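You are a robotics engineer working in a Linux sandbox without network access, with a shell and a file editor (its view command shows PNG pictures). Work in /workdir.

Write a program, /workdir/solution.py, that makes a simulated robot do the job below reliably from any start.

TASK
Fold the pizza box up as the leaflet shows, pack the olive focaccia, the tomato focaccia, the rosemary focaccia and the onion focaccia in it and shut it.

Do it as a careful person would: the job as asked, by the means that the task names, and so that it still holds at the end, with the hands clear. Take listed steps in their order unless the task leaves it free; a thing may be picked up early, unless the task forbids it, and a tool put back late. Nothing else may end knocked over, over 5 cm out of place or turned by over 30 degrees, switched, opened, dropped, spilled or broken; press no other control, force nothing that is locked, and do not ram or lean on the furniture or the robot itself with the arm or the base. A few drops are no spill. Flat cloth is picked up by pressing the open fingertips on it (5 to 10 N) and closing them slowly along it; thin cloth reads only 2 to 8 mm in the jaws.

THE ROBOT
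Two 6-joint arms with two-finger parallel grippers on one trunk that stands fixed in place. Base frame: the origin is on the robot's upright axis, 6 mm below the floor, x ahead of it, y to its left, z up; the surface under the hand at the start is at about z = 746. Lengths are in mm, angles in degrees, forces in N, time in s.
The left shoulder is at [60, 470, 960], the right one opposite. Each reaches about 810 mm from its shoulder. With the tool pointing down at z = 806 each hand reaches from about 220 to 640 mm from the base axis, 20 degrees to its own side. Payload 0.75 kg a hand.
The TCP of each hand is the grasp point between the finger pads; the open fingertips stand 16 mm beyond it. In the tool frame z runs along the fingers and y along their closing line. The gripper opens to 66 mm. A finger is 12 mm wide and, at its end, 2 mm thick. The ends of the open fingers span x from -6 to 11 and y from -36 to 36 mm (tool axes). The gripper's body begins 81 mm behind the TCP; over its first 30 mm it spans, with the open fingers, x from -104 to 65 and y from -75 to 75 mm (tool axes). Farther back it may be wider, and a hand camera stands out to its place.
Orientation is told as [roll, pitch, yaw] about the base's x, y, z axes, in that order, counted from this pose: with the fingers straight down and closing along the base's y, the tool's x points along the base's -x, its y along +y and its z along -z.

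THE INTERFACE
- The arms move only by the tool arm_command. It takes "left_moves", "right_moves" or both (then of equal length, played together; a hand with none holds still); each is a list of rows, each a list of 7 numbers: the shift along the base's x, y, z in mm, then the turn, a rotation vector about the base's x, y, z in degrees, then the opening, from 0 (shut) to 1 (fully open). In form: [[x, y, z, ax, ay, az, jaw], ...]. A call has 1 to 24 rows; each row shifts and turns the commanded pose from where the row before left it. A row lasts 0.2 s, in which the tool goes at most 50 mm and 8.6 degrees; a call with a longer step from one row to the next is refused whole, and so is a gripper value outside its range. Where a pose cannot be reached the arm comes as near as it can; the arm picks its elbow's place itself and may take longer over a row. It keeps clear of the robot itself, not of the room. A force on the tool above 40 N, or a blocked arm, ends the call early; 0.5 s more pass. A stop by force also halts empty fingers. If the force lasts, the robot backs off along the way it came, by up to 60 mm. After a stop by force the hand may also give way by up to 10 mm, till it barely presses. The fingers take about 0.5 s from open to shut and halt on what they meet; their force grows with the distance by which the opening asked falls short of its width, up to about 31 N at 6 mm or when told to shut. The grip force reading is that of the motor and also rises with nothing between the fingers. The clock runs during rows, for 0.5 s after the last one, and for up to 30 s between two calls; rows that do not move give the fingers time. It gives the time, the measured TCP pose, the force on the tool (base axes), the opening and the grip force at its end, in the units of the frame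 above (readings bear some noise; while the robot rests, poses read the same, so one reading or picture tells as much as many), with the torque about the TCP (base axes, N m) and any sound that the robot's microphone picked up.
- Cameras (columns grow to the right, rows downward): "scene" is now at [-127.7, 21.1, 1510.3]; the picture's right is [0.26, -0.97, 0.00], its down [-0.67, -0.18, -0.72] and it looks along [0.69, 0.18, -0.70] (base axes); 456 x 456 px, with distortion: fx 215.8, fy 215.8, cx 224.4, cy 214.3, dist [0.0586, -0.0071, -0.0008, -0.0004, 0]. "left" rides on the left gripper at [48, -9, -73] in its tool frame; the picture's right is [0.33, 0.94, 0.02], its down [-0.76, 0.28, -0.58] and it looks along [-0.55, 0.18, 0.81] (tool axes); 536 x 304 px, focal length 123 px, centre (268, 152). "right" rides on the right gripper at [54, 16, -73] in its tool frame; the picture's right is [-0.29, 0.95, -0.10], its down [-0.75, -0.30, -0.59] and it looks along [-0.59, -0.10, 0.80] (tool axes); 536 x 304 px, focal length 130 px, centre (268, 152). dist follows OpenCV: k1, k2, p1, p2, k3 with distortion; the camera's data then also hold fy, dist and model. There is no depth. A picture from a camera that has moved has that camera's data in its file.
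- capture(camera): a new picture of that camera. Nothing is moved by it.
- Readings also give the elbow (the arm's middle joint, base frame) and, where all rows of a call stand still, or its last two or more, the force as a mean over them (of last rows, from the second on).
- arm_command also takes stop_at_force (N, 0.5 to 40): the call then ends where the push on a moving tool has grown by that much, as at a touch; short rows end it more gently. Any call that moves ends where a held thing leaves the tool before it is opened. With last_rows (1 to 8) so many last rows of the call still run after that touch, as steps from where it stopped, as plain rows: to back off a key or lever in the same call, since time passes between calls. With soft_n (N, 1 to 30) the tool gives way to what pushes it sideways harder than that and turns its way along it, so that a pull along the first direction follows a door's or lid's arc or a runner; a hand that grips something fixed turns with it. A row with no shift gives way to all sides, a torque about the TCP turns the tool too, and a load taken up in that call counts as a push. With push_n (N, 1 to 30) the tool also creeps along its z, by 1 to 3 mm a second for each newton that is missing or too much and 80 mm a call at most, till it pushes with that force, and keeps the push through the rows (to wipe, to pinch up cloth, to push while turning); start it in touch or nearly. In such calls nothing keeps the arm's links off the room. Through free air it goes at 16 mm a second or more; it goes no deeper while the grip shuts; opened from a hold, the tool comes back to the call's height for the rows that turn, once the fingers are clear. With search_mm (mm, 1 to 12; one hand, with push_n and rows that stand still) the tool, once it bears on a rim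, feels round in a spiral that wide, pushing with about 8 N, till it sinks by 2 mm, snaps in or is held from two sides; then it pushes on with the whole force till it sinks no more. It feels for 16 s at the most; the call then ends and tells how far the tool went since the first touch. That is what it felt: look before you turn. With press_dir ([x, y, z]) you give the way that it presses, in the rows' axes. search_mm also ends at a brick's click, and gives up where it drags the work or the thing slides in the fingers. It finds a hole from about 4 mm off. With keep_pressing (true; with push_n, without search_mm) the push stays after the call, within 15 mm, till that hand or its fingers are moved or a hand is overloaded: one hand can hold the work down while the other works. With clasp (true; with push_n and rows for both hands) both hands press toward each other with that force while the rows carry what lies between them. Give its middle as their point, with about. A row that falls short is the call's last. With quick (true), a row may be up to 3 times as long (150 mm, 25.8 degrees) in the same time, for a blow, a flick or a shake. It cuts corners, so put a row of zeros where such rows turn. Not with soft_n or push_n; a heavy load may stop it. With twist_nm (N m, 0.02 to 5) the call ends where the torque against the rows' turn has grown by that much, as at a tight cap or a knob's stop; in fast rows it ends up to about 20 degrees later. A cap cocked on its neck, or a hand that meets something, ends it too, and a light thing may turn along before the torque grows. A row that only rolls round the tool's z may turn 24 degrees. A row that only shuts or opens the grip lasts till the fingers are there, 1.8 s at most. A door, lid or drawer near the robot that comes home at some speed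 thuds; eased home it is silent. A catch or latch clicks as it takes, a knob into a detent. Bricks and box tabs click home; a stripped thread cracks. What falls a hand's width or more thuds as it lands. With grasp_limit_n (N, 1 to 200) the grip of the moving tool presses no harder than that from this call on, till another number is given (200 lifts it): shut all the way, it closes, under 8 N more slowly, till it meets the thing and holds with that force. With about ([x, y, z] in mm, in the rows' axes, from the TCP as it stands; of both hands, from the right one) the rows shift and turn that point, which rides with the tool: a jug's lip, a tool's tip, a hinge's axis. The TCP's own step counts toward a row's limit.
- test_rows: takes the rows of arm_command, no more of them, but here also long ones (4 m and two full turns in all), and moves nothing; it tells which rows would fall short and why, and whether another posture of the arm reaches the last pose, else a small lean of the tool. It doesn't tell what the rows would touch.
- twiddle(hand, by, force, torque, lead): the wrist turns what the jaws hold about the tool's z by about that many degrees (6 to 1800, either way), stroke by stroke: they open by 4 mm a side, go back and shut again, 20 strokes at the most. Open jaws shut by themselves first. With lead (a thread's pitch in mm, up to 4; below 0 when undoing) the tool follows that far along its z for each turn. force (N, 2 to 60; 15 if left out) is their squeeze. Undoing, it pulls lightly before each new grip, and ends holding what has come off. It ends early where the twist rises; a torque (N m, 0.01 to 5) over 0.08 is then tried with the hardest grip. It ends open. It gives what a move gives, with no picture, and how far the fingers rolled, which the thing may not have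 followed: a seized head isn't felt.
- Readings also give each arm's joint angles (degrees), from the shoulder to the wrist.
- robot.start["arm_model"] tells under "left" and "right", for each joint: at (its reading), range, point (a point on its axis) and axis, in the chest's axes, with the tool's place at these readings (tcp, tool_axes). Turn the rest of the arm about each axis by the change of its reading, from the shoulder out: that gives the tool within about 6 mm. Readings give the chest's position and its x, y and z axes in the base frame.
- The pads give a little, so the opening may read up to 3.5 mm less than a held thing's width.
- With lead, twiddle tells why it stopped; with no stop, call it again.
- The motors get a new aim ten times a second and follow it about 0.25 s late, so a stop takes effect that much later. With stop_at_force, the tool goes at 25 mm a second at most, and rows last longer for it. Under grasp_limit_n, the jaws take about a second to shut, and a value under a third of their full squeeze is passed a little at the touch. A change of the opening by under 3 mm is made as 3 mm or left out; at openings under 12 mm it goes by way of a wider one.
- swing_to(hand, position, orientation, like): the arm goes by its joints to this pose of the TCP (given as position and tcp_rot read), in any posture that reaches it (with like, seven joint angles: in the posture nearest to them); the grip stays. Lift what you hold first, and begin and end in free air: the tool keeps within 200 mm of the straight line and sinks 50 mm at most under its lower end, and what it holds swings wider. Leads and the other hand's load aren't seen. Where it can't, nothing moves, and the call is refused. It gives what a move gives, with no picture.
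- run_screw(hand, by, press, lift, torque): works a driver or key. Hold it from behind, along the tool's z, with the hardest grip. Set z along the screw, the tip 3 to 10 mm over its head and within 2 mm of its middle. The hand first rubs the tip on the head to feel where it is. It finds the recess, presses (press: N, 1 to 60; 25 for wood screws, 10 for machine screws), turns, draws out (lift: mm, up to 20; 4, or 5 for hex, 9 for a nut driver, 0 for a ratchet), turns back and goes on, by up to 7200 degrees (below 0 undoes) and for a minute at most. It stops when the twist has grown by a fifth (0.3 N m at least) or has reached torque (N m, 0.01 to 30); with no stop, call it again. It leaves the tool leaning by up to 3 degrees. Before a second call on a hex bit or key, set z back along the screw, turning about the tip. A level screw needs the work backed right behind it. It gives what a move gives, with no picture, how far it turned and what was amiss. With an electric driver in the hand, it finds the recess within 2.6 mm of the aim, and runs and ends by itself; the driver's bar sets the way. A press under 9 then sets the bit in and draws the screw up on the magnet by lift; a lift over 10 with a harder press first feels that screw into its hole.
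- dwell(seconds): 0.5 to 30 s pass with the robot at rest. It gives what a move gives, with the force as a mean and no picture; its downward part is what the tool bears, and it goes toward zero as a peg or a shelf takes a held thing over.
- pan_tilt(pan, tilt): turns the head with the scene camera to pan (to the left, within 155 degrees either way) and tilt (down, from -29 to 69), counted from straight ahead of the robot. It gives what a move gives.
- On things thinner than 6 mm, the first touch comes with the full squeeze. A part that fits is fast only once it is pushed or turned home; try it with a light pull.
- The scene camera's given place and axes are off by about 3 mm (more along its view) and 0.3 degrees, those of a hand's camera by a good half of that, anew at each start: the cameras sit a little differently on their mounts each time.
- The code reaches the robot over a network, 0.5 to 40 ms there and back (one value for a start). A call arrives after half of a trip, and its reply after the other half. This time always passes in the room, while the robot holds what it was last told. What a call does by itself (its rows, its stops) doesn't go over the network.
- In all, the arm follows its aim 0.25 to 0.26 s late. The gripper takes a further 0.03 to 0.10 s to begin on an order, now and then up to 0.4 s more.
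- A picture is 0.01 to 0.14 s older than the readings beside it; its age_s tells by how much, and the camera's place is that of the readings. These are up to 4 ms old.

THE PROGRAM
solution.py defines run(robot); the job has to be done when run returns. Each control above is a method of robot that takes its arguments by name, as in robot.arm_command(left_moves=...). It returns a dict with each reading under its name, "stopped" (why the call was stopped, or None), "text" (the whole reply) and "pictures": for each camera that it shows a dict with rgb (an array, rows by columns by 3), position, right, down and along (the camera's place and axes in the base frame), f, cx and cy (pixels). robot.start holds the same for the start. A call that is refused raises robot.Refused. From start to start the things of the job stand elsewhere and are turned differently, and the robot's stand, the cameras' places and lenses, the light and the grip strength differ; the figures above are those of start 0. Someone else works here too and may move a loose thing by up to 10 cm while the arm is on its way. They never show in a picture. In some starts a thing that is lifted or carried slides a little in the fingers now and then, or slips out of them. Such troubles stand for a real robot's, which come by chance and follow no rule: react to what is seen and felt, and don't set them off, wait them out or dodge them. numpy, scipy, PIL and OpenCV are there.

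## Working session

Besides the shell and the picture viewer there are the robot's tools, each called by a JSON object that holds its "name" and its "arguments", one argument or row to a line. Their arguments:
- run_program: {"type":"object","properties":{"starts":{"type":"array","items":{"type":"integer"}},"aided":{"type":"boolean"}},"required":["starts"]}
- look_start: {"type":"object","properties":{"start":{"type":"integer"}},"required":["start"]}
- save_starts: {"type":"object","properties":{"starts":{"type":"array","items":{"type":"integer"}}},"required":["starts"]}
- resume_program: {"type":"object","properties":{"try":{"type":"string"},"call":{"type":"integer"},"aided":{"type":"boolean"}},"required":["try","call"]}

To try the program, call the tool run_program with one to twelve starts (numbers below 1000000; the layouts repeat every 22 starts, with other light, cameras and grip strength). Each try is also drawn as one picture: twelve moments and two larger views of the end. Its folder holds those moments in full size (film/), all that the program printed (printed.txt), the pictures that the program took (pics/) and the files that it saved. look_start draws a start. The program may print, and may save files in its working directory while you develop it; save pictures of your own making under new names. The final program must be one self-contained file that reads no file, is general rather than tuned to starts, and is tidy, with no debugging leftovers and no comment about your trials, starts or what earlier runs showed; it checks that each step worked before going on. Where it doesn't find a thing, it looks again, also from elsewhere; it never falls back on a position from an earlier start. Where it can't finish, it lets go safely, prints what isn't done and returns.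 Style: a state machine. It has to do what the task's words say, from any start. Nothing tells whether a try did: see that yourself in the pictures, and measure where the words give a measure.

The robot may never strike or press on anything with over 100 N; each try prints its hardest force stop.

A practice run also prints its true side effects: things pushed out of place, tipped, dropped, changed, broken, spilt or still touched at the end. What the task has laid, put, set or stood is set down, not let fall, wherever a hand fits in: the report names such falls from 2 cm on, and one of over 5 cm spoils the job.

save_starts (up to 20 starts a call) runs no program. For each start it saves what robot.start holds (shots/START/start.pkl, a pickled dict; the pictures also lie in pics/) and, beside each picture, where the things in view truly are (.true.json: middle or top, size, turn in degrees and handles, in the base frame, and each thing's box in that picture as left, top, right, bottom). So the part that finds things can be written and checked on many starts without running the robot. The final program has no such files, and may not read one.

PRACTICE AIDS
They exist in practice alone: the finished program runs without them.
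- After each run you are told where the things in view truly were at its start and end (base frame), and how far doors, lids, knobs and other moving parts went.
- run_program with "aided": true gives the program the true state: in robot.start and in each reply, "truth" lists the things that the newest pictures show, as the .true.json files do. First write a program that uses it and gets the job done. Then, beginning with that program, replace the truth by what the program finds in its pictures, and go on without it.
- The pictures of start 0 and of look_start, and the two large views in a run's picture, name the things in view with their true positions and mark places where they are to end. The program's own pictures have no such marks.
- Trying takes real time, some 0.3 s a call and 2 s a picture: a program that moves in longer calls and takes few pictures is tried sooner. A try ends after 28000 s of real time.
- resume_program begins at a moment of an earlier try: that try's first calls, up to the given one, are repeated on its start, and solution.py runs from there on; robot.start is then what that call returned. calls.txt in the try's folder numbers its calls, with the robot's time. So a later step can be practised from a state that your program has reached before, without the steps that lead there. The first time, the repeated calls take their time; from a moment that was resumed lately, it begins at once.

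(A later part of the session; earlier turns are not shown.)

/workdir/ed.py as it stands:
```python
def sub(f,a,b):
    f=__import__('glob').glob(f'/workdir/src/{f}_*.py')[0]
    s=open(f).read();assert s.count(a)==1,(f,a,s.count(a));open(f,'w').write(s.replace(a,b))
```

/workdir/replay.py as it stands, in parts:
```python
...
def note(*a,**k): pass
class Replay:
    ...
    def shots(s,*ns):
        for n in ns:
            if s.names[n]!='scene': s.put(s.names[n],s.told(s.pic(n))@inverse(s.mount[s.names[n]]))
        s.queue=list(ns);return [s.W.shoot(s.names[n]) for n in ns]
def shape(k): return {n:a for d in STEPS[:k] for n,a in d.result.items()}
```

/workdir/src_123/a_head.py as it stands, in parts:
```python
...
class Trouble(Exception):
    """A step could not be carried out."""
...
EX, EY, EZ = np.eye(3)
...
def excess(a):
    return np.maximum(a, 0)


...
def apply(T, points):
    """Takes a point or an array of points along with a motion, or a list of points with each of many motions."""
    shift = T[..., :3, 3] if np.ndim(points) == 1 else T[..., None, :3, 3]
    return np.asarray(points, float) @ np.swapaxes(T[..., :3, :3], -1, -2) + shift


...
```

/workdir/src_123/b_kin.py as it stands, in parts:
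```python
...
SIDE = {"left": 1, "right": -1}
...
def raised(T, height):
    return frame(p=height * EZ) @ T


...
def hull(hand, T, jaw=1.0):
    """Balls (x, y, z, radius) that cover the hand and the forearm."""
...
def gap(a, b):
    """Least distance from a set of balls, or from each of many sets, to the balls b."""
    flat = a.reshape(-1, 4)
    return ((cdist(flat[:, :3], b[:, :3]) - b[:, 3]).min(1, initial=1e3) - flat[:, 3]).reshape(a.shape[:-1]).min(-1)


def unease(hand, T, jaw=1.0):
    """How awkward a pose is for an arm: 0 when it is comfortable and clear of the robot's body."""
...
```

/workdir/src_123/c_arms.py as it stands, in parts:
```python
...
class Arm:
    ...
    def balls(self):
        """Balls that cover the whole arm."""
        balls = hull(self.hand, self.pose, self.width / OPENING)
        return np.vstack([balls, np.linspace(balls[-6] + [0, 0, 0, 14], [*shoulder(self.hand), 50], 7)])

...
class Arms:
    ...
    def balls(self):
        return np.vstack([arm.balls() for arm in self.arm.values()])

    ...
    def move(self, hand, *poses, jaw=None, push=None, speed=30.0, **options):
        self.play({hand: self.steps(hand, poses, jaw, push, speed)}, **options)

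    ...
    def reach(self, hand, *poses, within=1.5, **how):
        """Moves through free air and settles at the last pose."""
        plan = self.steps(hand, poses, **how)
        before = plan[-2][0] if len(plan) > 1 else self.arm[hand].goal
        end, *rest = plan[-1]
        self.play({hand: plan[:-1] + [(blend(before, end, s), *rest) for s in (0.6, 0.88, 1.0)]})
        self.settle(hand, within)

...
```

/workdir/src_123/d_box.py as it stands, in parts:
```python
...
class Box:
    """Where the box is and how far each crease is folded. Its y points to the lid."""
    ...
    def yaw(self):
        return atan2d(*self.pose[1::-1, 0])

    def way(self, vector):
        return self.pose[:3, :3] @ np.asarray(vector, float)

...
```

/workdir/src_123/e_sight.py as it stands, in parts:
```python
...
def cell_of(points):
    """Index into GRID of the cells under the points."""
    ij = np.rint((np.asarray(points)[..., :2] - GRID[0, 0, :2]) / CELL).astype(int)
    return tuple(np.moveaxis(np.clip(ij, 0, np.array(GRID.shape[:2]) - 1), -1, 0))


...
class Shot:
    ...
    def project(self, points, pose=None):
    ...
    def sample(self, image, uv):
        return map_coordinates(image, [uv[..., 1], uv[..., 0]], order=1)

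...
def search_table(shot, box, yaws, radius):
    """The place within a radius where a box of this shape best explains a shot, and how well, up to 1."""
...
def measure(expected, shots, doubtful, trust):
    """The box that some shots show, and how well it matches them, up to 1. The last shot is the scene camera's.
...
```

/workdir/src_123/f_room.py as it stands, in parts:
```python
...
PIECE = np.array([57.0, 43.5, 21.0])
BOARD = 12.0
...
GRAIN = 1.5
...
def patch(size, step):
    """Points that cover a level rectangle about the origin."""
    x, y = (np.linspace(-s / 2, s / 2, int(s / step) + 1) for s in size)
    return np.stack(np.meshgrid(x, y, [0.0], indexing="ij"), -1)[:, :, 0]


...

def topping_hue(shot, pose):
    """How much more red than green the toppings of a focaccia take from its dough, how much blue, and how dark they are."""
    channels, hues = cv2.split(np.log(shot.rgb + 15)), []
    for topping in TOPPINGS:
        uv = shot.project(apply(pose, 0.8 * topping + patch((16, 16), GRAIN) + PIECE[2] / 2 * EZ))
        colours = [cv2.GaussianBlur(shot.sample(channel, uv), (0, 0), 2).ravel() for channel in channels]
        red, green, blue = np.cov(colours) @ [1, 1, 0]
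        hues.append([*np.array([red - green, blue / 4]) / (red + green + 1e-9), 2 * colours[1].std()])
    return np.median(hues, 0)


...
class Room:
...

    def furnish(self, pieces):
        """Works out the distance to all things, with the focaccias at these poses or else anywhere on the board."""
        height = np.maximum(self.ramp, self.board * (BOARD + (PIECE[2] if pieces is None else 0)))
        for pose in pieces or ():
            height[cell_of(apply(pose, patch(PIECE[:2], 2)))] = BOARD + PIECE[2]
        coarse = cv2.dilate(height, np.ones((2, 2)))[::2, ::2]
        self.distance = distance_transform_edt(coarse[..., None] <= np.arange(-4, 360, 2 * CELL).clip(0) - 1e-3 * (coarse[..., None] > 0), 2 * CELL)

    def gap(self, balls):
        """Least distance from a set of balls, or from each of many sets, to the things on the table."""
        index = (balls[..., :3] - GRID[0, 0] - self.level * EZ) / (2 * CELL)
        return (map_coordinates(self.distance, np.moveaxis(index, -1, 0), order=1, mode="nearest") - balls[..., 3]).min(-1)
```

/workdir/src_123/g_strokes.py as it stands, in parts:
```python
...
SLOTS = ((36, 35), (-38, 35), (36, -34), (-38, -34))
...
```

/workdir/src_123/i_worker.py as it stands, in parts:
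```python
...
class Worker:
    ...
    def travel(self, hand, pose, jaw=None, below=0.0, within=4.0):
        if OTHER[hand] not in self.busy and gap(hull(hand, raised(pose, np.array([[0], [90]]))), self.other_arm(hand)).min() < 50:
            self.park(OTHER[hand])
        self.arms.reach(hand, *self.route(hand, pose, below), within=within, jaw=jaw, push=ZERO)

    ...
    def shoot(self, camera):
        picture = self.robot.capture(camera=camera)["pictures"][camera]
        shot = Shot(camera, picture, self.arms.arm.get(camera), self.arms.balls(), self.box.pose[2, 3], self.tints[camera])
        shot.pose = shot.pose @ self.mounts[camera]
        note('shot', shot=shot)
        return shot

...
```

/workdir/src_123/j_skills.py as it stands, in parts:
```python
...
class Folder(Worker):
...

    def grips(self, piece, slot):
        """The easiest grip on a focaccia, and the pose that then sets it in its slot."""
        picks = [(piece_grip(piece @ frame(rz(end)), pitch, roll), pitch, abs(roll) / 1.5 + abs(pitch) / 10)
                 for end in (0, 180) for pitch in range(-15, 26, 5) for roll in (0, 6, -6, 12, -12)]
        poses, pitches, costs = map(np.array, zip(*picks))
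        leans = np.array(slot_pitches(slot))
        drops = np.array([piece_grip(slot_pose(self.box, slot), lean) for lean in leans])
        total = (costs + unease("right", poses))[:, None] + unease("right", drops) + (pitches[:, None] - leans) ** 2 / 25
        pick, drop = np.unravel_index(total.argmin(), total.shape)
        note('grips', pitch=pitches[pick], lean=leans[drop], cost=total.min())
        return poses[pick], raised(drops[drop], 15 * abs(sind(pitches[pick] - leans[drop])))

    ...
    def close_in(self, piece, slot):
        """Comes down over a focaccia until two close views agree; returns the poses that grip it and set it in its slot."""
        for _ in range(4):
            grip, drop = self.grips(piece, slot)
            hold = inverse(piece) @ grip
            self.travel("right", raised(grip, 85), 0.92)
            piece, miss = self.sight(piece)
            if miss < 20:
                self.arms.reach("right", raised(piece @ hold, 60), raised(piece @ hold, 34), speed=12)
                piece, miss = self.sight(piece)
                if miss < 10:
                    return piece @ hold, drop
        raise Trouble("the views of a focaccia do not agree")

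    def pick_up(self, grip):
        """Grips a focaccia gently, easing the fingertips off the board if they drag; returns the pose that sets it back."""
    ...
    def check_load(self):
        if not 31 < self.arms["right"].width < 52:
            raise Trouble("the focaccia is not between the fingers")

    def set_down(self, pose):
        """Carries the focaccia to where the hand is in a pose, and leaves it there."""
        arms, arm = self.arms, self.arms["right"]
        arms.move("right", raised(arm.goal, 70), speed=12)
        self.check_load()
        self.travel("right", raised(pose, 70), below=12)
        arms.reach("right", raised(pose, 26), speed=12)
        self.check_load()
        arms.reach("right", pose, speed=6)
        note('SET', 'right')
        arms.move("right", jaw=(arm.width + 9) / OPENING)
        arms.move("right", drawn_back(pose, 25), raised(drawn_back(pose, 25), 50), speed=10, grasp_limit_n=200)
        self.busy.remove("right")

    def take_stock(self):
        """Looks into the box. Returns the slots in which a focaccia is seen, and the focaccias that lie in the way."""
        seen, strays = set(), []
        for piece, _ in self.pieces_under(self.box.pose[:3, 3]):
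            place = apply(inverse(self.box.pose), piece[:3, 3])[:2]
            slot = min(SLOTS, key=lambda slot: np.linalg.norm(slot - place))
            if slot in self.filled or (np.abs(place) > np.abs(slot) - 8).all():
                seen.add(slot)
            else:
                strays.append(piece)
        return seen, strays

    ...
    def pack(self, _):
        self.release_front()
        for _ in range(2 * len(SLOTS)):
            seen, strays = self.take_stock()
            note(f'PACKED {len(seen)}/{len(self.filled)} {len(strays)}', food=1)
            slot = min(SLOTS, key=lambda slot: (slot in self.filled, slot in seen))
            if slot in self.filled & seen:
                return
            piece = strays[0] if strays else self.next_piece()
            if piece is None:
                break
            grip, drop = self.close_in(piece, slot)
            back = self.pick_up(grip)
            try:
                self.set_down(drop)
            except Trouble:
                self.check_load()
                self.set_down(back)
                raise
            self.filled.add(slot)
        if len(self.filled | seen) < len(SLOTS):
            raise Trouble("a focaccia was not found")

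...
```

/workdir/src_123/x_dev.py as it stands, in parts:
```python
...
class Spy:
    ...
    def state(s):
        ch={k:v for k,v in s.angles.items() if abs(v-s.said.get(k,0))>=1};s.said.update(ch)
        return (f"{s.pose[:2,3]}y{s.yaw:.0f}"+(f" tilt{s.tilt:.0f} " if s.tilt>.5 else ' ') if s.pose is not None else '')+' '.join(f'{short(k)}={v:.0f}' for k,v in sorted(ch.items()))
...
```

```bash
cd /workdir && (time python3 t2.py pe) > t2_pe.txt 2>&1 &
cd /workdir && cat src/b_kin.py src/d_box.py; grep -n "def piece_grip" -A8 src/g_strokes.py; grep -n "def slot_p" -A6 src/g_strokes.py; nproc
```

```text
# ---------------------------------------------------------------- arm kinematics (for one pose or an array of them)

SIDE = {"left": 1, "right": -1}
OTHER = {"left": "right", "right": "left"}
DOWN = np.diag([-1.0, 1.0, -1.0])
FLANGE = np.array([[0, 0, 1.0], [0, 1, 0], [-1, 0, 0]])
UPPER_ARM, FOREARM, HAND = np.array([59.55, 0, 300.0]), 300.0, 199.8
JOINT_RANGE = np.array([[-175, 175], [-104, 70], [2, 178], [-175, 175], [3, 126], [-175, 175]])
BODY_FRONT, BODY_TOP = 178.0, 852.0
OPENING, EMPTY = 66.0, 0.6
TIP, CAMERA = np.array([0.5, 0, 17.0]), np.array([50.0, 0, -73])
FINGERS = np.array([(a * (5.5 + 0.37 * d), b * (2 + 0.36 * d), -d) for d in range(0, 61, 2) for a in (1, -1) for b in (1, -1)])


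def shoulder(hand):
    return np.array([60.0, 470.0 * SIDE[hand], 959.9])


def wrist(hand, T):
    """The wrist as seen from the shoulder."""
    return T[..., :3, 3] - HAND * T[..., :3, 2] - shoulder(hand)


def forward(hand, q):
    """TCP pose at the six joint angles q."""
    s, q = -SIDE[hand], np.moveaxis(q, -1, 0)
    upper = rz(s * q[0]) @ ry(q[1])
    fore = upper @ ry(q[2] - 90)
    tool = fore @ rx(s * q[3]) @ ry(q[4]) @ rx(s * q[5])
    return frame(tool @ FLANGE, shoulder(hand) + upper @ UPPER_ARM + FOREARM * fore[..., 0] + HAND * tool[..., 0])


def joints_for(hand, T):
    """Elbow-up joint angles for a TCP pose."""
    s, w = -SIDE[hand], wrist(hand, T)
    a, b, d = np.linalg.norm(UPPER_ARM), FOREARM, np.linalg.norm(w, axis=-1)
    crank, azimuth = atan2d(UPPER_ARM[0], UPPER_ARM[2]), atan2d(w[..., 1], w[..., 0])
    lift = acosd(w[..., 2] / d) - crank - acosd((a * a + d * d - b * b) / (2 * a * d))
    bend = 180 + crank - acosd((a * a + b * b - d * d) / (2 * a * b))
    M = ry(90 - lift - bend) @ rz(-azimuth) @ T[..., :3, :3] @ FLANGE.T
    return np.stack([s * azimuth, lift, bend, s * atan2d(M[..., 1, 0], -M[..., 2, 0]),
                     acosd(M[..., 0, 0]), s * atan2d(M[..., 0, 1], M[..., 0, 2])], -1)


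def joint_margin(hand, T):
    """Degrees left to the nearest joint end, or millimetres to full stretch; negative out of reach."""
    q = joints_for(hand, T)
    return np.minimum(np.minimum(q - JOINT_RANGE[:, 0], JOINT_RANGE[:, 1] - q).min(-1),
                      602 - np.linalg.norm(wrist(hand, T), axis=-1))


def attitude(yaw, lean=0.0, toward=0.0):
    """Tool turned by yaw about the upright, its tips then swung by lean toward an azimuth."""
    return rz(toward) @ ry(-lean) @ rz(yaw - toward) @ DOWN


def tip_at(place, R, point=TIP):
    """TCP pose that puts a tool point at a place."""
    return frame(R, np.asarray(place, float) - R @ point)


def pad(side, jaw=1.0):
    """Tool point at the end of one finger's pad."""
    return TIP + [0, side * jaw * OPENING / 2, 0]


def raised(T, height):
    return frame(p=height * EZ) @ T


def drawn_back(T, distance):
    return T @ frame(p=-distance * EZ)


def hull(hand, T, jaw=1.0):
    """Balls (x, y, z, radius) that cover the hand and the forearm."""
    w = jaw * OPENING / 2
    finger = [(0, 2, 12, 6), (0, 4, 0, 10), (9, 7, -18, 11), (-9, 7, -18, 11), (15, 11, -40, 14), (-15, 11, -40, 14), (0, 11, -60, 18)]
    balls = np.array([(x, s * (w + y), z, r) for s in (1, -1) for x, y, z, r in finger]
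                     + [(0, y, -86, 22) for y in (-56, -28, 0, 28, 56)]
                     + [(48, 10, -84, 21), (48, -10, -84, 21), (-96, 0, -117, 34), (-55, 0, -117, 26)]
                     + [(0, 0, z, 40) for z in (-125, -160, -200)], float)
    centres, q = apply(T, balls[:, :3]), joints_for(hand, T)
    elbow = shoulder(hand) + rz(-SIDE[hand] * q[..., 0]) @ ry(q[..., 1]) @ UPPER_ARM
    centres = np.concatenate([centres, np.linspace(elbow, centres[..., -1, :], 6, False, axis=-2)], -2)
    return np.insert(centres, 3, np.r_[balls[:, 3], [36] * 6], -1)


def sweep(hand, poses):
    return hull(hand, np.array(list(poses))).reshape(-1, 4)


def gap(a, b):
    """Least distance from a set of balls, or from each of many sets, to the balls b."""
    flat = a.reshape(-1, 4)
    return ((cdist(flat[:, :3], b[:, :3]) - b[:, 3]).min(1, initial=1e3) - flat[:, 3]).reshape(a.shape[:-1]).min(-1)


def unease(hand, T, jaw=1.0):
    """How awkward a pose is for an arm: 0 when it is comfortable and clear of the robot's body."""
    x, y, z, r = np.moveaxis(hull(hand, T, jaw)[..., :-6, :], -1, 0)
    sx, sy, sz = shoulder(hand)
    slab, pedestal = np.maximum(x - BODY_FRONT, z - BODY_TOP), np.maximum(np.hypot(x - sx, y - sy) - 68, z - sz - 55)
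    body = (np.minimum(slab, pedestal) - r).min(-1)
    stretch = np.linalg.norm(wrist(hand, T), axis=-1)
    return excess(stretch - 530) / 4 + excess(195 - stretch) / 2 + 1.5 * excess(12 - joint_margin(hand, T)) + 2 * excess(18 - body)
# ---------------------------------------------------------------- the box

CARD = 3.0
SIDE_REST = 72.0
ENDS = {"far": 1, "near": -1}


def symmetric(half):
    return half + [(-x, y) for x, y in half[::-1]]


def cutting_plan():
    """Each panel of the flat blank: its parent, a point on its crease, its way out from there, its outline."""
    plan = {
        "base": (None, (0, 0), (0, 1), symmetric([(101.5, -81.5), (101.5, 81.5)])),
        "front": ("base", (0, -81.5), (0, -1), symmetric([(100.5, -129.6), (100.5, -81.5)])),
        "top": ("front", (0, -129.6), (0, -1), symmetric([(99.5, -136.4), (99.5, -129.6)])),
        "inner": ("top", (0, -136.4), (0, -1),
                  symmetric([(36, -181.7), (39, -184.8), (73, -184.8), (76, -181.7), (98, -181.7), (99, -136.4)])),
        "back": ("base", (0, 81.5), (0, 1), symmetric([(100.5, 81.5), (100.5, 129.7)])),
        "lid": ("back", (0, 129.7), (0, 1), symmetric([(97, 129.7), (97, 282.5)])),
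        "flap": ("lid", (0, 282.5), (0, 1), symmetric([(95, 282.5), (79.3, 322.5)])),
    }
    for end, s in ENDS.items():
        for name, parent, crease, out, outline in (
                ("side", "base", (101.5, 0), (1, 0), [(101.5, -78), (149.8, -78), (149.8, 78), (101.5, 78)]),
                ("front ear", end + " side", (125, -78.1), (0, -1),
                 [(103, -137), (138.5, -137), (148.3, -118), (148.3, -78.1), (103, -78.1)]),
                ("back ear", end + " side", (125, 78.1), (0, 1),
                 [(103.5, 78.1), (147, 78.1), (147, 114), (136.5, 132.2), (103.5, 132.2)]),
                ("wing", "lid", (97, 206), (1, 0),
                 [(97, 135.5), (104.5, 135.5), (127, 161), (135.5, 179), (135.5, 262.5), (97, 276)])):
            plan[f"{end} {name}"] = (parent, (s * crease[0], crease[1]), (s * out[0], out[1]),
                                     [(s * x, y) for x, y in outline[::s]])
    return {name: Panel(parent, np.array([*crease, 0.0]), np.array([*out, 0.0]), np.c_[outline, np.zeros(len(outline))])
            for name, (parent, crease, out, outline) in plan.items()}


Panel = collections.namedtuple("Panel", "parent crease out outline")
PANELS = cutting_plan()
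CREASES, OUTS = (np.array([panel[k] for panel in PANELS.values()]) for k in (1, 2))


def rim_points():
    """Points along the panels' outlines: their panel numbers, places in the flat blank and ways out."""
    found = []
    for number, panel in enumerate(PANELS.values()):
        corners = panel.outline
        winding = np.sign(np.cross(corners, np.roll(corners, -1, 0))[:, 2].sum())
        for a, b in zip(corners, np.roll(corners, -1, 0)):
            length = np.linalg.norm(b - a)
            found += [(number, a + along * unit(b - a), winding * np.cross(unit(b - a), EZ))
                      for along in np.linspace(3.5, length - 3.5, int(length / 6))]
    return map(np.array, zip(*found))


def panel_chart():
    chart = np.full((700, 700), -1, np.int16)
    for number, panel in enumerate(PANELS.values()):
        cv2.fillPoly(chart, [np.int32(np.rint(panel.outline[:, :2] + 350))], number)
    return chart


RIM_PANEL, RIM, RIM_OUT = rim_points()
PANEL_CHART = panel_chart()


def panel_at(points):
    """Numbers of the panels at points of the flat blank, -1 off it."""
    column, row = np.clip(np.rint(points[:, :2] + 350), 0, 699).astype(int).T
    return PANEL_CHART[row, column]


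def carry(places, panels, points):
    """Takes points of the flat blank along with their panels."""
    return np.einsum("nij,nj->ni", places[panels, :3, :3], points) + places[panels, :3, 3]


@functools.lru_cache(4096)
def hinge(name, angle):
    panel = PANELS[name]
    return about(turn(angle * np.cross(panel.out, EZ)), panel.crease)


class Box:
    """Where the box is and how far each crease is folded. Its y points to the lid."""

    def __init__(self, pose, angle=None):
        self.pose = pose
        self.angle = dict(dict.fromkeys(PANELS, 0.0), **(angle or {}))

    def folded(self, angles):
        return Box(self.pose, dict(self.angle, **angles))

    def places(self):
        """For each panel, the motion that takes it from the flat blank to where it is."""
        places = {None: self.pose}
        for name, panel in PANELS.items():
            places[name] = places[panel.parent] @ hinge(name, float(self.angle[name]))
        del places[None]
        return places

    def place(self, name):
        return self.places()[name]

    def springy(self):
        """The panels that may have given way since they were folded."""
        if self.angle["inner"] < 60:
            return [name for name in ("far side", "near side", "front", "top") if self.angle[name] > 5]
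        return ["back", "lid"] * bool(self.angle["back"] > 5)

    def yaw(self):
        return atan2d(*self.pose[1::-1, 0])

    def way(self, vector):
        return self.pose[:3, :3] @ np.asarray(vector, float)

    def balls(self):
        """Balls along the rims of the panels."""
        points = carry(np.array(list(self.places().values())), RIM_PANEL[::2], RIM[::2])
        return np.c_[points, np.full(len(points), CARD / 2)]


149:def piece_grip(piece, pitch, roll=0.0):
150-    """The fingers are on the long sides of a focaccia, their tips swung by pitch toward its x and by roll toward its y."""
151-    depth = PIECE[2] / 2 - 3.5 - 5 * abs(sind(pitch)) - 25 * abs(sind(roll))
152-    return piece @ tip_at([-pitch / 4, 0, -depth], rx(roll) @ ry(-pitch) @ DOWN)
153-
154-
155-def slot_pose(box, slot):
156-    return box.pose @ frame(rz(90), [*slot, (CARD + PIECE[2]) / 2])
157-
155:def slot_pose(box, slot):
156-    return box.pose @ frame(rz(90), [*slot, (CARD + PIECE[2]) / 2])
157-
158-
159:def slot_pitches(slot):
160-    """How far the fingers can lean in a slot without touching the front wall."""
161-    return (0, 5, 10, 15) + (21, 27) * (slot[1] > 0)
162-
163-
164-def viewing_pose(target, R, distance):
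165-    """The hand's camera sees the target from a distance, clear of the fingers."""
2
```

```bash
cd /workdir && sed -n 135,170p src/g_strokes.py; cat pm.py; cat replay.py; ls runs 2>/dev/null | tail -5; ls -d */ | head -30
```

```text
def closing_stroke(box, slope):
    """The front finger leads the lid shut while the other backs the box."""
    T = box.folded({"back": min(slope, 90), "lid": max(0, slope - 90)}).place("lid")
    lean = np.interp(slope, [40, 90, 136, 162, 180], [62, 47, 45, 28, 20])
    along = np.interp(slope, [40, 95, 136], [132, 85, (OPENING * cosd(lean) - 1) / -cosd(max(slope, 136))])
    place = apply(T, [-25, 129.7 + along, -CARD / 2 - np.interp(slope, [40, 70, 150], [8, 2, 1])])
    return tip_at(place, box.pose[:3, :3] @ rx(-lean) @ DOWN, pad(-1)), 1.0, np.interp(slope, [40, 125], [0, 5]) * T[:3, 2]


def fence_pose(box, x, y, z, lean=42):
    """The right hand leans in from the front, under the closing lid."""
    return box.pose @ tip_at([x, y, z], attitude(-90, lean, 90))


def piece_grip(piece, pitch, roll=0.0):
    """The fingers are on the long sides of a focaccia, their tips swung by pitch toward its x and by roll toward its y."""
    depth = PIECE[2] / 2 - 3.5 - 5 * abs(sind(pitch)) - 25 * abs(sind(roll))
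    return piece @ tip_at([-pitch / 4, 0, -depth], rx(roll) @ ry(-pitch) @ DOWN)


def slot_pose(box, slot):
    return box.pose @ frame(rz(90), [*slot, (CARD + PIECE[2]) / 2])


def slot_pitches(slot):
    """How far the fingers can lean in a slot without touching the front wall."""
    return (0, 5, 10, 15) + (21, 27) * (slot[1] > 0)


def viewing_pose(target, R, distance):
    """The hand's camera sees the target from a distance, clear of the fingers."""
    return tip_at(target, R, CAMERA + [-0.17 * distance, 0, distance])
"""pm.py RUNDIR from to [cams]: montage of a run's pics"""
import sys,glob,os,json,numpy as np,cv2
from PIL import Image
d=glob.glob(f'/workdir/runs/{sys.argv[1].replace("_","_start")}')[0];W=eval('np.r_[%s]'%sys.argv[2]);ims=[]
for f in sorted(glob.glob(d+'/pics/*.png')):
    n,c=os.path.basename(f)[:-4].split('_')
    if int(n) in W and (len(sys.argv)<4 or c[0] in sys.argv[3]):
        im=np.array(Image.open(f).convert('RGB'))
        if c=='scene': im=cv2.resize(im[160:330,100:400],(536,304),interpolation=cv2.INTER_CUBIC)
        else: im=im[::-1,::-1]
        im=(255*(im/255.)**.8).astype('uint8').copy();cv2.putText(im,f'{n} {c}',(4,296),0,.55,(255,255,0),2);ims.append(im)
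print(d,len(ims));ims+=[ims[0]*0]*(-len(ims)%3)
Image.fromarray(np.vstack([np.hstack(ims[i:i+3]) for i in range(0,len(ims),3)])).save('/workdir/pics/m.png')
"""rebuilds shots of a final-build run from its pictures"""
from lv import *
import json,os
exec(open('/workdir/src/i_worker.py').read())
def note(*a,**k): pass
class Replay:
    def __init__(s,run):
        s.d=f"/workdir/runs/{run.replace('_','_start')}/pics";s.start=pickle.load(open(f"/workdir/shots/{run.split('_')[1]}/start.pkl",'rb'))
        s.names={int(f.split('_')[0]):f.split('_')[1][:-4] for f in os.listdir(s.d) if f.endswith('png') and f[:3]!='000'};s.ns=sorted(s.names)
        s.W=W=Worker(s);s.mount={}
        for h in SIDE: s.mount[h]=inverse(W.arms[h].reading)@s.told(s.start['pictures'][h])
        first=[n for n in s.ns if s.names[n]=='scene'][0];s.queue=[n for n in s.ns if n>=first][:19]
        for h in SIDE: s.put(h,frame(attitude(-25*SIDE[h]),[310,400*SIDE[h],965]))
        W.travel=W.park=lambda *a,**k:0;W.varied_views=lambda h:[0]*9
        scene=W.shoot('scene');W.box,_=search_table(scene,W.box,range(-180,180,4),400);W.calibrate(scene);W.room=Room(scene,W.box)
    def told(s,p): return frame(np.array([p[k] for k in('right','down','along')]).T,p['position'])
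    def put(s,h,T): a=s.W.arms[h];a.reading=T;a.q=joints_for(h,T)
    def pic(s,n):
        f=f'{s.d}/{n:03d}_{s.names[n]}';p=json.load(open(f+'.json'));p['rgb']=np.array(Image.open(f+'.png').convert('RGB'));return p
    def capture(s,camera):
        n=s.queue.pop(0);assert s.names[n]==camera,(n,camera);p=s.pic(n)
        if camera!='scene': s.put(camera,s.told(p)@inverse(s.mount[camera]))
        return {'pictures':{camera:p}}
    def shots(s,*ns):
        for n in ns:
            if s.names[n]!='scene': s.put(s.names[n],s.told(s.pic(n))@inverse(s.mount[s.names[n]]))
        s.queue=list(ns);return [s.W.shoot(s.names[n]) for n in ns]
def shape(k): return {n:a for d in STEPS[:k] for n,a in d.result.items()}
123_start161
123_start169
124_start157
125_start154
125_start157
__pycache__/
looks/
old/
pics/
runs/
shots/
src/
src_065/
src_066/
src_069/
src_079/
src_081/
src_084/
src_085/
src_090/
src_092/
src_104/
src_115/
src_123/
start0/
```

```bash
cd /workdir && cat src/x_dev.py; cat mkq.sh mk.sh res.py final.py
```

```text
def wrap(a, period=360.0):
    return (a + period / 2) % period - period / 2
_furnish=Room.furnish
def _f(self,pieces):
    self.pieces=pieces;_furnish(self,pieces)
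Room.furnish=_f
import pickle
np.set_printoptions(precision=0,suppress=True,linewidth=200)
SH={'front wall':'front','wall top':'top','inner wall':'inner','left front ear':'near front ear','right front ear':'far front ear','left side':'near side','right side':'far side','back wall':'back','left back ear':'near back ear','right back ear':'far back ear','lid':'lid','left lid wing':'near wing','right lid wing':'far wing','lid flap':'flap'}
def short(k): return ''.join(w[0] for w in k.split()) if ' ' in k else k
PIV={'front':(0,-81.5),'near side':(-101.5,0),'far side':(101.5,0),'back':(0,81.5)}
class Spy:
    def __init__(s,r):
        s.r=r;s.start=r.start;s.Refused=r.Refused;s.last=r.start;s.truth=[];s.log=[];s.n=0;s.things={};s.angles={};s.pose=None;s.tr(r.start);s.said={}
    def tr(s,o):
        if 'truth' not in o: return
        s.truth=o['truth'];s.angles.update({SH[t['name'][10:]]:t['now'] for t in s.truth if 'now' in t})
        T={t['name']:t for t in s.truth};s.things.update(T)
        if 'pizza box' not in T: return
        b=T['pizza box'];A=[(0,0)];B=[b['centre'][:2]];s.tilt=b['tilt']
        for n,t in T.items():
            k=SH.get(n[10:])
            if k in PIV: A.append(PIV[k]);B.append(t['pivot'][:2])
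        A=np.array(A);B=np.array(B);a=A-A.mean(0);c=B-B.mean(0)
        s.yaw=y=atan2d((a[:,0]*c[:,1]-a[:,1]*c[:,0]).sum(),(a*c).sum()) if len(A)>2 else b['yaw']
        s.pose=frame(rz(y),[*(B.mean(0)-rz(y)[:2,:2]@A.mean(0)),b['centre'][2]-.3])
        if 'pizza box lid' in T and 'pizza box back wall' not in T:
            p=apply(inverse(s.pose),T['pizza box lid']['pivot']);s.angles['back']=atan2d(p[2],p[1]-81.5)
            p=apply(inverse(s.pose),T['pizza box lid']['centre']);l=s.angles['lid'];s.angles['back']=atan2d(p[2],p[1]-81.5)-atan2d(76.4*sind(l),48.2+76.4*cosd(l))
    def __getattr__(s,n):
        def f(**kw):
            o=getattr(s.r,n)(**kw);s.n+=1
            if 'left_position' in o: s.last=o
            s.tr(o)
            for k,v in o.items():
                if not any(w in k for w in('left_','right_','chest','head','allow','truth','pictures','text','taken','so far')) and k not in('t','stopped'): say(f'   !! {s.n} {k} {v}')
            s.log.append((n,kw,{k:v for k,v in o.items() if k!='text'},s.last,s.pose,dict(s.angles)));return o
        return f
    def state(s):
        ch={k:v for k,v in s.angles.items() if abs(v-s.said.get(k,0))>=1};s.said.update(ch)
        return (f"{s.pose[:2,3]}y{s.yaw:.0f}"+(f" tilt{s.tilt:.0f} " if s.tilt>.5 else ' ') if s.pose is not None else '')+' '.join(f'{short(k)}={v:.0f}' for k,v in sorted(ch.items()))
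LOUD=[0];QUIET=[0];PEEK=[0];AID=[0];DETAIL=[];LOOKS=[];SHOTS={};OFF=[np.eye(4)]
def say(t,loud=0):
    t=' '.join(t.replace('. ',' ').replace('.]',']').split()).replace('[ ','[');DETAIL.append(t)
    if loud or LOUD[0]: print(t)
def food(): return {n[:2]:(OFF[0]@frame(rz(t['yaw']),t['centre']),t) for n,t in S.things.items() if n.endswith('focaccia') and 'goal' not in n}
def note(tag,h=None,peek=0,**k):
    t=''
    if peek and PEEK[0]: S.capture(camera=OTHER[h]);S.capture(camera='scene') if PEEK[0]>1 else 0
    if tag is not None and not isinstance(tag,str): tag=str(tag)
    if tag=='shot': k['shot'].n=S.n;SHOTS[S.n]=dict(pose=k['shot'].pose,robot=J.arms.balls(),food=food(),level=J.box.pose[2,3]);return
    if tag=='calibrated':
        x=k['x'];B=J.box.pose@frame(rz(x[3]),x[:3])
        if S.pose is not None: OFF[0]=B@inverse(S.pose);t=f'off{B[:3,3]-S.pose[:3,3]}'
        say(f"#{S.n} CAL {t} L{x[10:16]} R{x[22:28]} {np.percentile(np.abs(np.concatenate(k['misses'])),70):.2f}",1);return
    if tag=='mark':
        A.wait(.5);mark()
        if J.number>=LAST[0]: raise Halt
        return
    if tag=='did': S.said.update(dict.fromkeys(STEPS[J.number].result,999));tag=f'DID {J.number} {STEPS[J.number].skill}'
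    if tag in('look','glance'):
        true=Box(OFF[0]@S.pose,S.angles) if S.pose is not None else None
        LOOKS.append(dict(n=[s.n for s in k['shots']],expect=(J.box.pose,J.box.angle),true=true and (true.pose,true.angle),tilt=getattr(S,'tilt',0),busy=set(J.busy),step=J.number,tag=tag,doubtful=k['doubtful'],trust=k['trust'],est=(k['box'].pose,k['box'].angle)))
        B=k['box'];t=f"#{S.n} {tag} m{k['match']:.2f} "
        if true:
            E=inverse(true.pose)@B.pose;t+=f"e{E[:2,3]}{atan2d(E[1,0],E[0,0]):.1f} "+' '.join(f'{short(n)}={B.angle[n]:.0f}/{true.angle[n]:.0f}' for n in PANELS if abs(B.angle[n]-true.angle[n])>6 and true.angle[n]>-5)
            if AID[0]: true.pose[2,3]=J.box.pose[2,3];B.pose,B.angle=true.pose,true.angle
        else: t+=f"{B.pose[:2,3]}{B.yaw():.0f} "+' '.join(f'{short(n)}={B.angle[n]:.0f}' for n in [*k['doubtful'],*B.springy()])
        say(t)
        return
    if tag=='piece':
        P=k.pop('piece');N,(F,_)=min(food().items() or [('?',(P,0))],key=lambda f:apart(f[1][0],P));D=inverse(F)@P;t=f'{N} err{D[:3,3]} {wrap(atan2d(D[1,0],D[0,0]),180):.0f}'
    if tag=='foot':
        P=k.pop('foot');N,(F,tr)=min(food().items() or [('?',(P,{}))],key=lambda f:apart(f[1][0],P));t=f"{N} err{(inverse(P)@F)[:3,3]} yaw{atan2d(P[1,0],P[0,0]):.0f}"
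    if k.pop('food',0):
        for n,(F,tr) in food().items():
            D=inverse(J.box.pose)@F
            if abs(D[1,3])<120: t+=f" {n}{D[:3,3]}{wrap(atan2d(D[1,0],D[0,0])-90,180):.0f}"+(f"t{tr['tilt']}" if tr['tilt'] else '')
    if h:
        a=J.arms[h];B=inverse(J.box.pose);t+=f'{h[0]}{apply(B,a.tip())} off{apply(B,a.tip())-apply(B@a.goal,TIP)} F{B[:3,:3]@a.force} w{a.width:.0f}'
    t+=''.join(f' {a}={np.round(b,1)}' for a,b in k.items())
    say(f'#{S.n} {tag} {t} {S.state()}',tag[:2].isupper() and tag not in('GRASP','SET') and (not QUIET[0] or tag[:3]=='TRO'))
MARKS={}
def mark():
    MARKS[S.n]=pickle.dumps(dict(arms={h:A[h].__dict__ for h in SIDE},box=(J.box.pose,J.box.angle),off=OFF[0],angles=S.angles,things=S.things,pose=S.pose,
        job={k:v for k,v in J.__dict__.items() if k not in('robot','arms','box','room','planner')},room={k:v for k,v in J.room.__dict__.items() if k not in('distance',)}))
RESUME=None
def run(robot):
    global S,A,J
    import zlib,base64
    S=Spy(robot);J=Job(S);A=J.arms
    if RESUME:
        m=pickle.loads(zlib.decompress(base64.b85decode(RESUME[1])));S.n=RESUME[0];S.log=[None]*S.n
        for h in SIDE: A[h].__dict__.update(m['arms'][h])
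        J.box=Box(*m['box']);OFF[0]=m['off'];S.angles=m['angles'];S.said=dict(S.angles);S.things=m['things'];S.pose=m['pose'];J.__dict__.update(m['job'])
        J.room=Room.__new__(Room);J.room.__dict__.update(m['room']);J.room.furnish(J.room.pieces)
    try: trial()
    except Trouble as e: S.capture(camera='scene');note('TROUBLE '+str(e)[:90])
    finally:
        if QUIET[0]: print([l for l in DETAIL if ' DID ' in l or ' CAL ' in l][-1:])
        for l in S.log:
            for p in (l[2].get('pictures',{}) if l else {}).values(): p['rgb']=cv2.imencode('.png',p['rgb'])[1]
        pickle.dump(dict(log=S.log,looks=LOOKS,shots=SHOTS,marks={n:zlib.compress(m) for n,m in MARKS.items()}),open('log.pkl','wb'));open('detail.txt','w').write('\n'.join(DETAIL)+'\n')
class Halt(Exception): pass
LAST=[99]
def steps(last=99):
    LAST[0]=last
    if J.room: J.planner=Planner(J.room)
    try: J.run(State.PLACE if J.room else State.SURVEY)
    except Halt: pass
#!/bin/bash
./mk.sh <<'E'

def trial():
    global TRIES
    TRIES=4;QUIET[0]=1;steps()
E
#!/bin/bash
cd /workdir; cat src/[a-x]_*.py - > solution.py; python3 -m py_compile solution.py
"""res.py RUN N: appends the saved state at call N of a run to solution.py"""
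import logs,sys,pickle,base64
m=pickle.load(open(logs.rundir(sys.argv[1])+'/log.pkl','rb'))['marks'];n=int(sys.argv[2])
if n not in m: sys.exit(f'marks: {list(m)}')
open('/workdir/solution.py','a').write(f'\nRESUME=({n},{base64.b85encode(m[n])!r})\n')
"""builds the final solution.py"""
import glob,re,py_compile
s='\n\n\n'.join(open(f).read().strip('\n') for f in sorted(glob.glob('/workdir/src/[a-w]_*.py')))+'\n'
s=re.sub(r'(?m)^ +note\(.*\n','',s);assert 'note(' not in s
open('/workdir/solution.py','w').write(s);py_compile.compile('/workdir/solution.py',doraise=True);print(s.count('\n'),'lines; longest',max(map(len,s.split('\n'))))
```

```bash
cd /workdir && ls runs/124_start157 runs/124_start157/pics | tail -30; cat runs/123_start157/printed.txt; sed -n 785,815p runs/123_start157/calls.txt | cut -c1-220
```

```text
runs/124_start157:
calls.txt
film
film.png
pics
printed.txt
solution.py

runs/124_start157/pics:
858_left.json
858_left.png
859_right.json
859_right.png
860_scene.json
860_scene.png
Starting over with raising the near side because the finger slipped off the near side.
Starting over with packing the focaccias because the focaccia is not between the fingers.
Starting over with packing the focaccias because stopped in row 5 (right hand): the force on the tool passed its limit at 72 N (the readings are from after the stop); the commanded pose is now the measured one.
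Starting over with packing the focaccias because the box was not recognised.
Starting over with packing the focaccias because the box was not recognised.
Starting over with packing the focaccias because the box was not recognised.
Stopped because the box was not recognised. Not done: packing the focaccias, shutting the lid.
785 1554.2 s capture
786 1558.0 s arm_command
787 1558.0 s capture
788 1560.4 s arm_command
789 1561.1 s arm_command
790 1561.1 s capture
791 1562.7 s arm_command
792 1564.4 s arm_command
793 1566.7 s arm_command
794 1567.9 s dwell
795 1570.1 s arm_command
796 1573.8 s arm_command
797 1574.5 s swing_to
798 1575.2 s swing_to
799 1576.0 s arm_command
800 1576.9 s arm_command
801 1580.2 s arm_command
802 1580.2 s capture
803 1580.2 s capture
804 1580.2 s capture
805 1583.8 s arm_command
806 1589.7 s arm_command
807 1589.7 s capture
808 1589.8 s capture
809 1589.8 s capture
810 1595.5 s arm_command
811 1601.0 s arm_command
812 1601.1 s capture
813 1601.1 s capture
814 1603.3 s arm_command
815 1604.0 s arm_command
```

```bash
cd /workdir && cat t2_pe.txt; grep -n "SLOTS =" src/*.py; cat ed.py; cat runs/124_start157/solution.py | tail -20; python3 pm.py 123_157 778:860 r
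```

```text
(806, 807, 808) [306.7 108.8] -1.1 26 0.36 [0.26, 0.26, 0.69]
(813, 814, 815) [306.8 108.9] -1.1 26 0.32 [0.25, 0.17, 0.67]
(824, 825, 826) [307.5 109.1] -1.0 26 0.4 [0.29, 0.33, 0.69]
src/g_strokes.py:11:SLOTS = ((36, 35), (-38, 35), (36, -34), (-38, -34))
def sub(f,a,b):
    f=__import__('glob').glob(f'/workdir/src/{f}_*.py')[0]
    s=open(f).read();assert s.count(a)==1,(f,a,s.count(a));open(f,'w').write(s.replace(a,b))
def run(robot):
    s = robot.start
    print(s["stopped"], [(k, s[k]) for k in ("right_position", "right_tcp_rot", "right_grip_width", "right_force")], s.get("heard"))
    for c in ("left", "right", "scene"):
        r = robot.capture(camera=c)
    print([(t["name"], t.get("centre"), t.get("yaw"), t.get("tilt")) for t in r.get("truth", []) if t["name"] in ("pizza box", "onion focaccia")])
/workdir/runs/123_start157 10
```

View /workdir/pics/m.png

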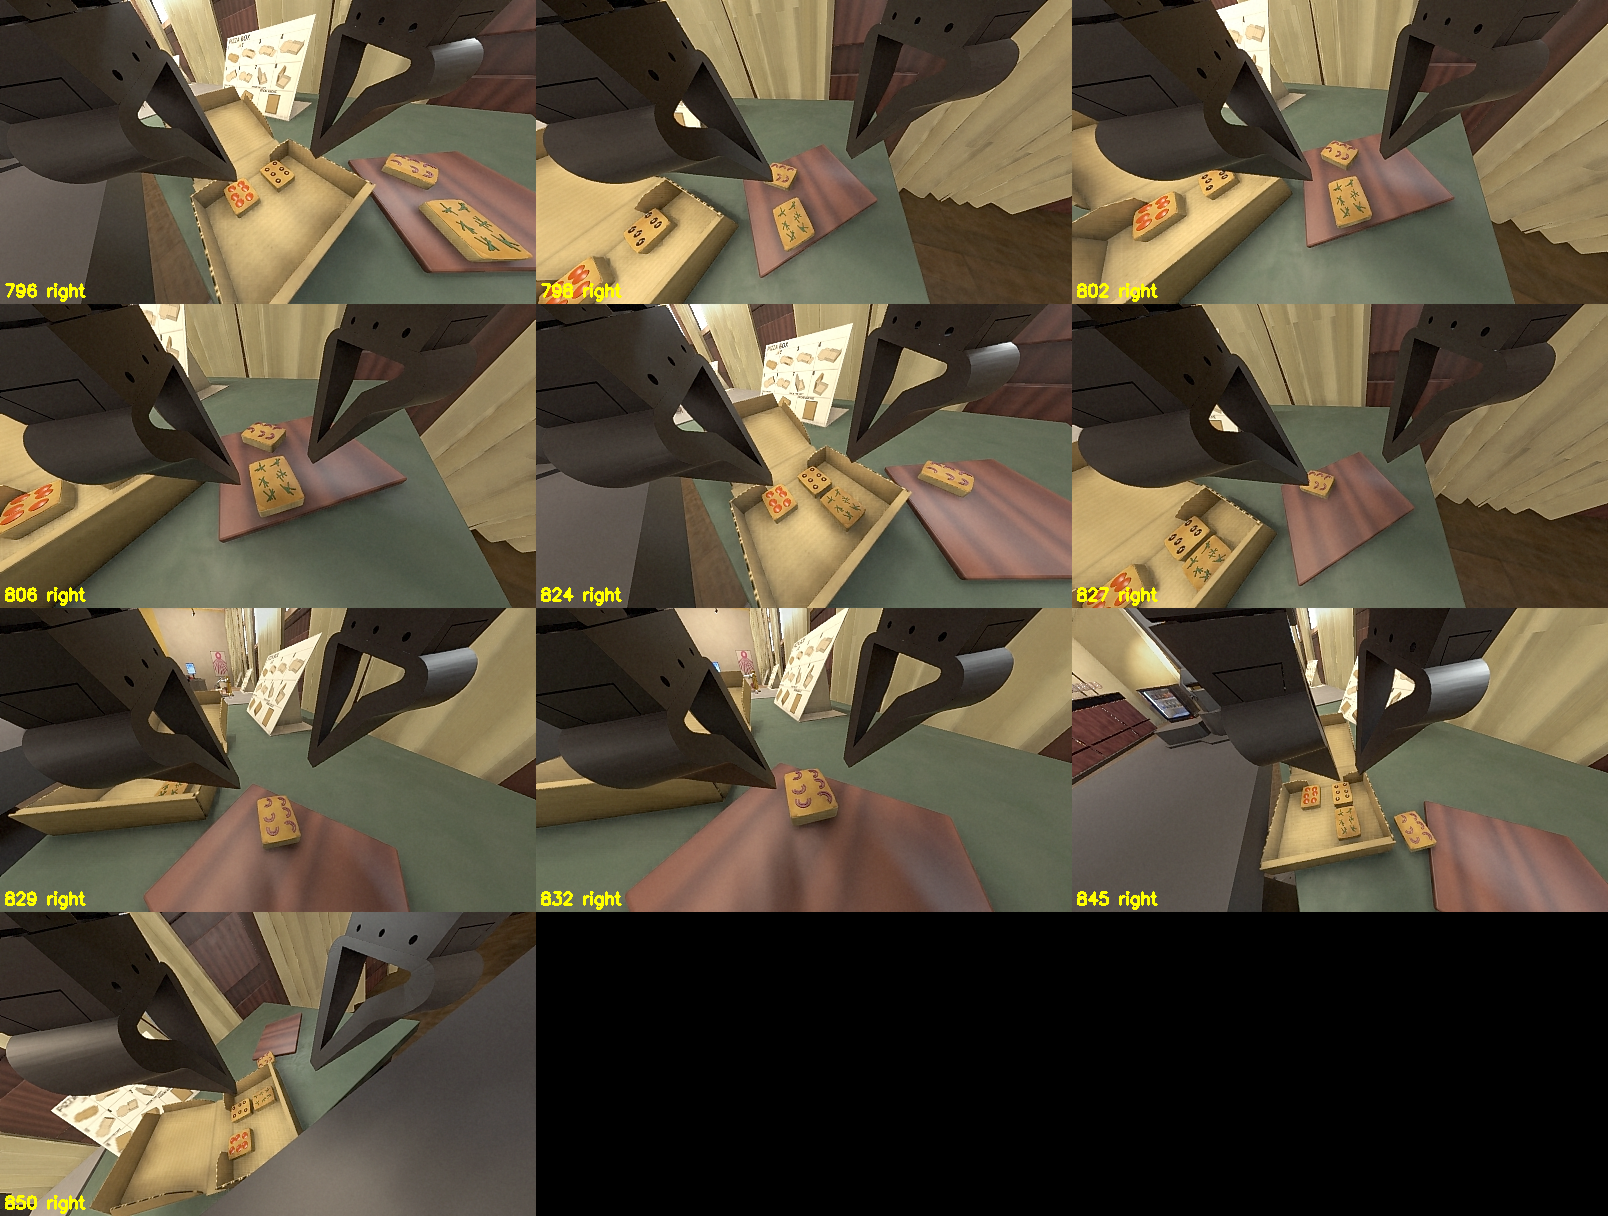

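```bash
cd /workdir && python3 - <<'E'
from ed import sub
sub('f','''def topping_hue(shot, pose):''','''def resemblance(first, second, pose):
    """How nearly, up to 1, a second shot shows the toppings where the first one has those of the focaccia at a pose."""
    uv = first.project(apply(pose, patch(PIECE[:2], GRAIN) + PIECE[2] / 2 * EZ))
    before, after = (np.float32(first.sample(np.log(shot.rgb + 15) @ [0.4, 0.6, -0.6], uv)) for shot in (first, second))
    return cv2.matchTemplate(after, before[3:-3, 3:-3], cv2.TM_CCOEFF_NORMED).max()


def topping_hue(shot, pose):''')
sub('f','''    def furnish(self, pieces):
        """Works out the distance to all things, with the focaccias at these poses or else anywhere on the board."""
        height = np.maximum(self.ramp, self.board * (BOARD + (PIECE[2] if pieces is None else 0)))
        for pose in pieces or ():
            height[cell_of(apply(pose, patch(PIECE[:2], 2)))] = BOARD + PIECE[2]
        coarse = cv2.dilate(height, np.ones((2, 2)))[::2, ::2]
''','''    def furnish(self, pieces):
        """Works out the distance to all things, with the focaccias at these poses or else anywhere on the board."""
        self.height = np.maximum(self.ramp, self.board * (BOARD + (PIECE[2] if pieces is None else 0)))
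        self.reserve(pieces or (), PIECE[:2])

    def reserve(self, pieces, size):
        """Counts an oblong round each of these focaccias among the things to keep clear of."""
        for pose in pieces:
            self.height[cell_of(apply(pose, patch(size, 2)))] = BOARD + PIECE[2]
        coarse = cv2.dilate(self.height, np.ones((2, 2)))[::2, ::2]
''')
sub('j','''    def grips(self, piece, slot):
        """The easiest grip on a focaccia, and the pose that then sets it in its slot."""
''','''    def elbow_room(self, grip):
        """How near the open right hand comes to the box on its way down to a grip, or to each of many."""
        return np.min([gap(hull("right", raised(grip, height), PICKING_JAW), self.box.balls()) for height in (0, 15, 30, 45)], 0)

    def grips(self, piece, slot):
        """The easiest grip on a focaccia, and the pose that then sets it in its slot."""
''')
sub('j','''        total = (costs + unease("right", poses))[:, None] + unease("right", drops) + (pitches[:, None] - leans) ** 2 / 25
''','''        costs += unease("right", poses) + 4 * excess(5 - self.elbow_room(poses))
        total = costs[:, None] + unease("right", drops) + (pitches[:, None] - leans) ** 2 / 25
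''')
sub('j',"note('grips', pitch=pitches[pick], lean=leans[drop], cost=total.min())","note('grips', pitch=pitches[pick], lean=leans[drop], cost=total.min(), room=self.elbow_room(poses[pick]))")
sub('j','''returns the poses that grip it and set it in its slot."""''','''returns its pose and those that grip it and set it in its slot."""''')
sub('j','raised(grip, 85), 0.92)','raised(grip, 85), PICKING_JAW)')
sub('j','return piece @ hold, drop','return piece, piece @ hold, drop')
sub('g','SLOTS = (','PICKING_JAW = 0.92\nSLOTS = (')
sub('j','''    def set_down(self, pose):
        """Carries the focaccia to where the hand is in a pose, and leaves it there."""
        arms, arm = self.arms, self.arms["right"]
        arms.move("right", raised(arm.goal, 70), speed=12)
        self.check_load()
        self.travel("right", raised(pose, 70), below=12)
        arms.reach("right", raised(pose, 26), speed=12)
''','''    def check_seat(self, piece, gripped):
        """Compares the focaccia in the fingers with a shot taken when it was gripped at a pose."""
        self.check_load()
        like = resemblance(gripped, self.shoot("right"), piece)
        note('seat', like=int(100 * like))
        if like < 0.5:
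            raise Trouble("the focaccia has slid in the fingers")

    def set_down(self, pose, check):
        """Carries the focaccia to where the hand is in a pose, with a check before and after, and leaves it there."""
        arms, arm, height = self.arms, self.arms["right"], self.room.level + 110
        arms.move("right", raised(arm.goal, excess(height - arm.goal[2, 3])), speed=12)
        check()
        self.travel("right", raised(pose, height - pose[2, 3]), below=22)
        check()
        arms.reach("right", raised(pose, 26), speed=12)
''')
sub('j','''    def take_stock(self):''','''    def transfer(self, piece, slot):
        """Takes a focaccia to its slot, or back to where it lay if something goes wrong on the way."""
        piece, grip, drop = self.close_in(piece, slot)
        back = self.pick_up(grip)
        try:
            self.set_down(drop, functools.partial(self.check_seat, piece, self.shoot("right")))
        except Trouble:
            self.check_load()
            self.set_down(back, self.check_load)
            raise

    def take_stock(self):''')
sub('j','''            grip, drop = self.close_in(piece, slot)
            back = self.pick_up(grip)
            try:
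                self.set_down(drop)
            except Trouble:
                self.check_load()
                self.set_down(back)
                raise
''','''            self.transfer(piece, slot)
''')
E
cat > res2.py <<'E'
"""res2.py RUN N STEP FILLED LOOKPICS: appends a state rebuilt from a final-build run's pictures"""
import sys,base64,zlib,replay
from replay import *
R=Replay(sys.argv[1]);W=R.W;n,step,filled=map(int,sys.argv[2:5]);ns=eval(sys.argv[5])
sh=R.shots(*ns);B=search_table(sh[-1],Box(W.box.pose,shape(step)),range(-60,40,4),300)[0];B,m=measure(B,sh,{},3);print(B.pose[:2,3],B.yaw(),m)
W.room.pieces=None
m=zlib.compress(pickle.dumps(dict(arms={h:dict(zero=W.arms[h].zero) for h in SIDE},box=(B.pose,B.angle),off=np.eye(4),angles={},things={},pose=None,
  job=dict(mounts=W.mounts,tints=W.tints,number=step,filled=set(SLOTS[:filled])),room={k:v for k,v in W.room.__dict__.items() if k not in('distance','height')})))
open('/workdir/state.txt','w').write(f'\nRESUME=({n},{base64.b85encode(m)!r})\n')
E
ls runs/123_start157/pics/*.png | tail -42 | xargs -n1 basename | tr '\n' ' '; head -20 lv.py; cat t2_pe.txt
```

```text
889_scene.png 892_left.png 893_right.png 894_scene.png 896_scene.png 899_left.png 900_right.png 901_scene.png 903_scene.png 905_left.png 906_right.png 907_scene.png 910_left.png 911_right.png 912_scene.png 914_scene.png 917_left.png 918_right.png 919_scene.png 921_scene.png 923_left.png 924_right.png 925_scene.png 928_left.png 929_right.png 930_scene.png 932_scene.png 935_left.png 936_right.png 937_scene.png 939_scene.png 941_left.png 942_right.png 943_scene.png 946_left.png 947_right.png 948_scene.png 950_scene.png 953_left.png 954_right.png 955_scene.png 957_scene.png import glob,pickle,sys
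exec(''.join(open(f).read() for f in sorted(glob.glob('/workdir/src/[a-h]_*.py'))))
from PIL import Image
np.set_printoptions(precision=1,suppress=True,linewidth=220)
def looks(*pats): return [l for p in pats for f in sorted(glob.glob(f'/workdir/looks/{p}*.pkl')) for l in pickle.load(open(f,'rb'))]
@functools.cache
def tints_of(run):
    T=collections.defaultdict(list)
    for l in looks(run)[:12]:
        for o in l['shots']: Shot(o['camera'],o['pic'],None,o['robot'],o['level'],T[o['camera']])
    return T
def shots_of(l):
    out=[]
    for o in l['shots']:
        s=Shot(o['camera'],o['pic'],None,o['robot'],o['level'],list(tints_of(l['run'])[o['camera']]));s.pose=o['pose'];out.append(s)
    return out
def tile(s,boxes,text='',size=300,extra=None):
    B=boxes[0];uv=s.project(B.balls()[:,:3]);uv=uv[s.inside(uv)] if s.inside(uv).sum()>5 else np.array([[100,0],[400,300.]])
    c=(uv.min(0)+uv.max(0))/2;k=size/(np.ptp(uv,axis=0).max()*1.15+6);M=np.array([[k,0,size/2-k*c[0]],[0,k,size/2-k*c[1]]])
    im=cv2.warpAffine(np.uint8(255*(s.rgb/255)**.85),M,(size,size),flags=cv2.INTER_CUBIC)
(806, 807, 808) [306.7 108.8] -1.1 26 0.36 [0.26, 0.26, 0.69]
(813, 814, 815) [306.8 108.9] -1.1 26 0.32 [0.25, 0.17, 0.67]
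(824, 825, 826) [307.5 109.1] -1.0 26 0.4 [0.29, 0.33, 0.69]
```

```bash
cd /workdir && ls runs/123_start157/pics/7[2-9]*.png | xargs -n1 basename | tr '\n' ' '
```

```text
721_left.png 722_scene.png 734_left.png 736_left.png 737_scene.png 742_right.png 744_right.png 746_right.png 749_right.png 769_right.png 771_right.png 774_right.png 776_right.png 796_right.png 798_right.png 
```

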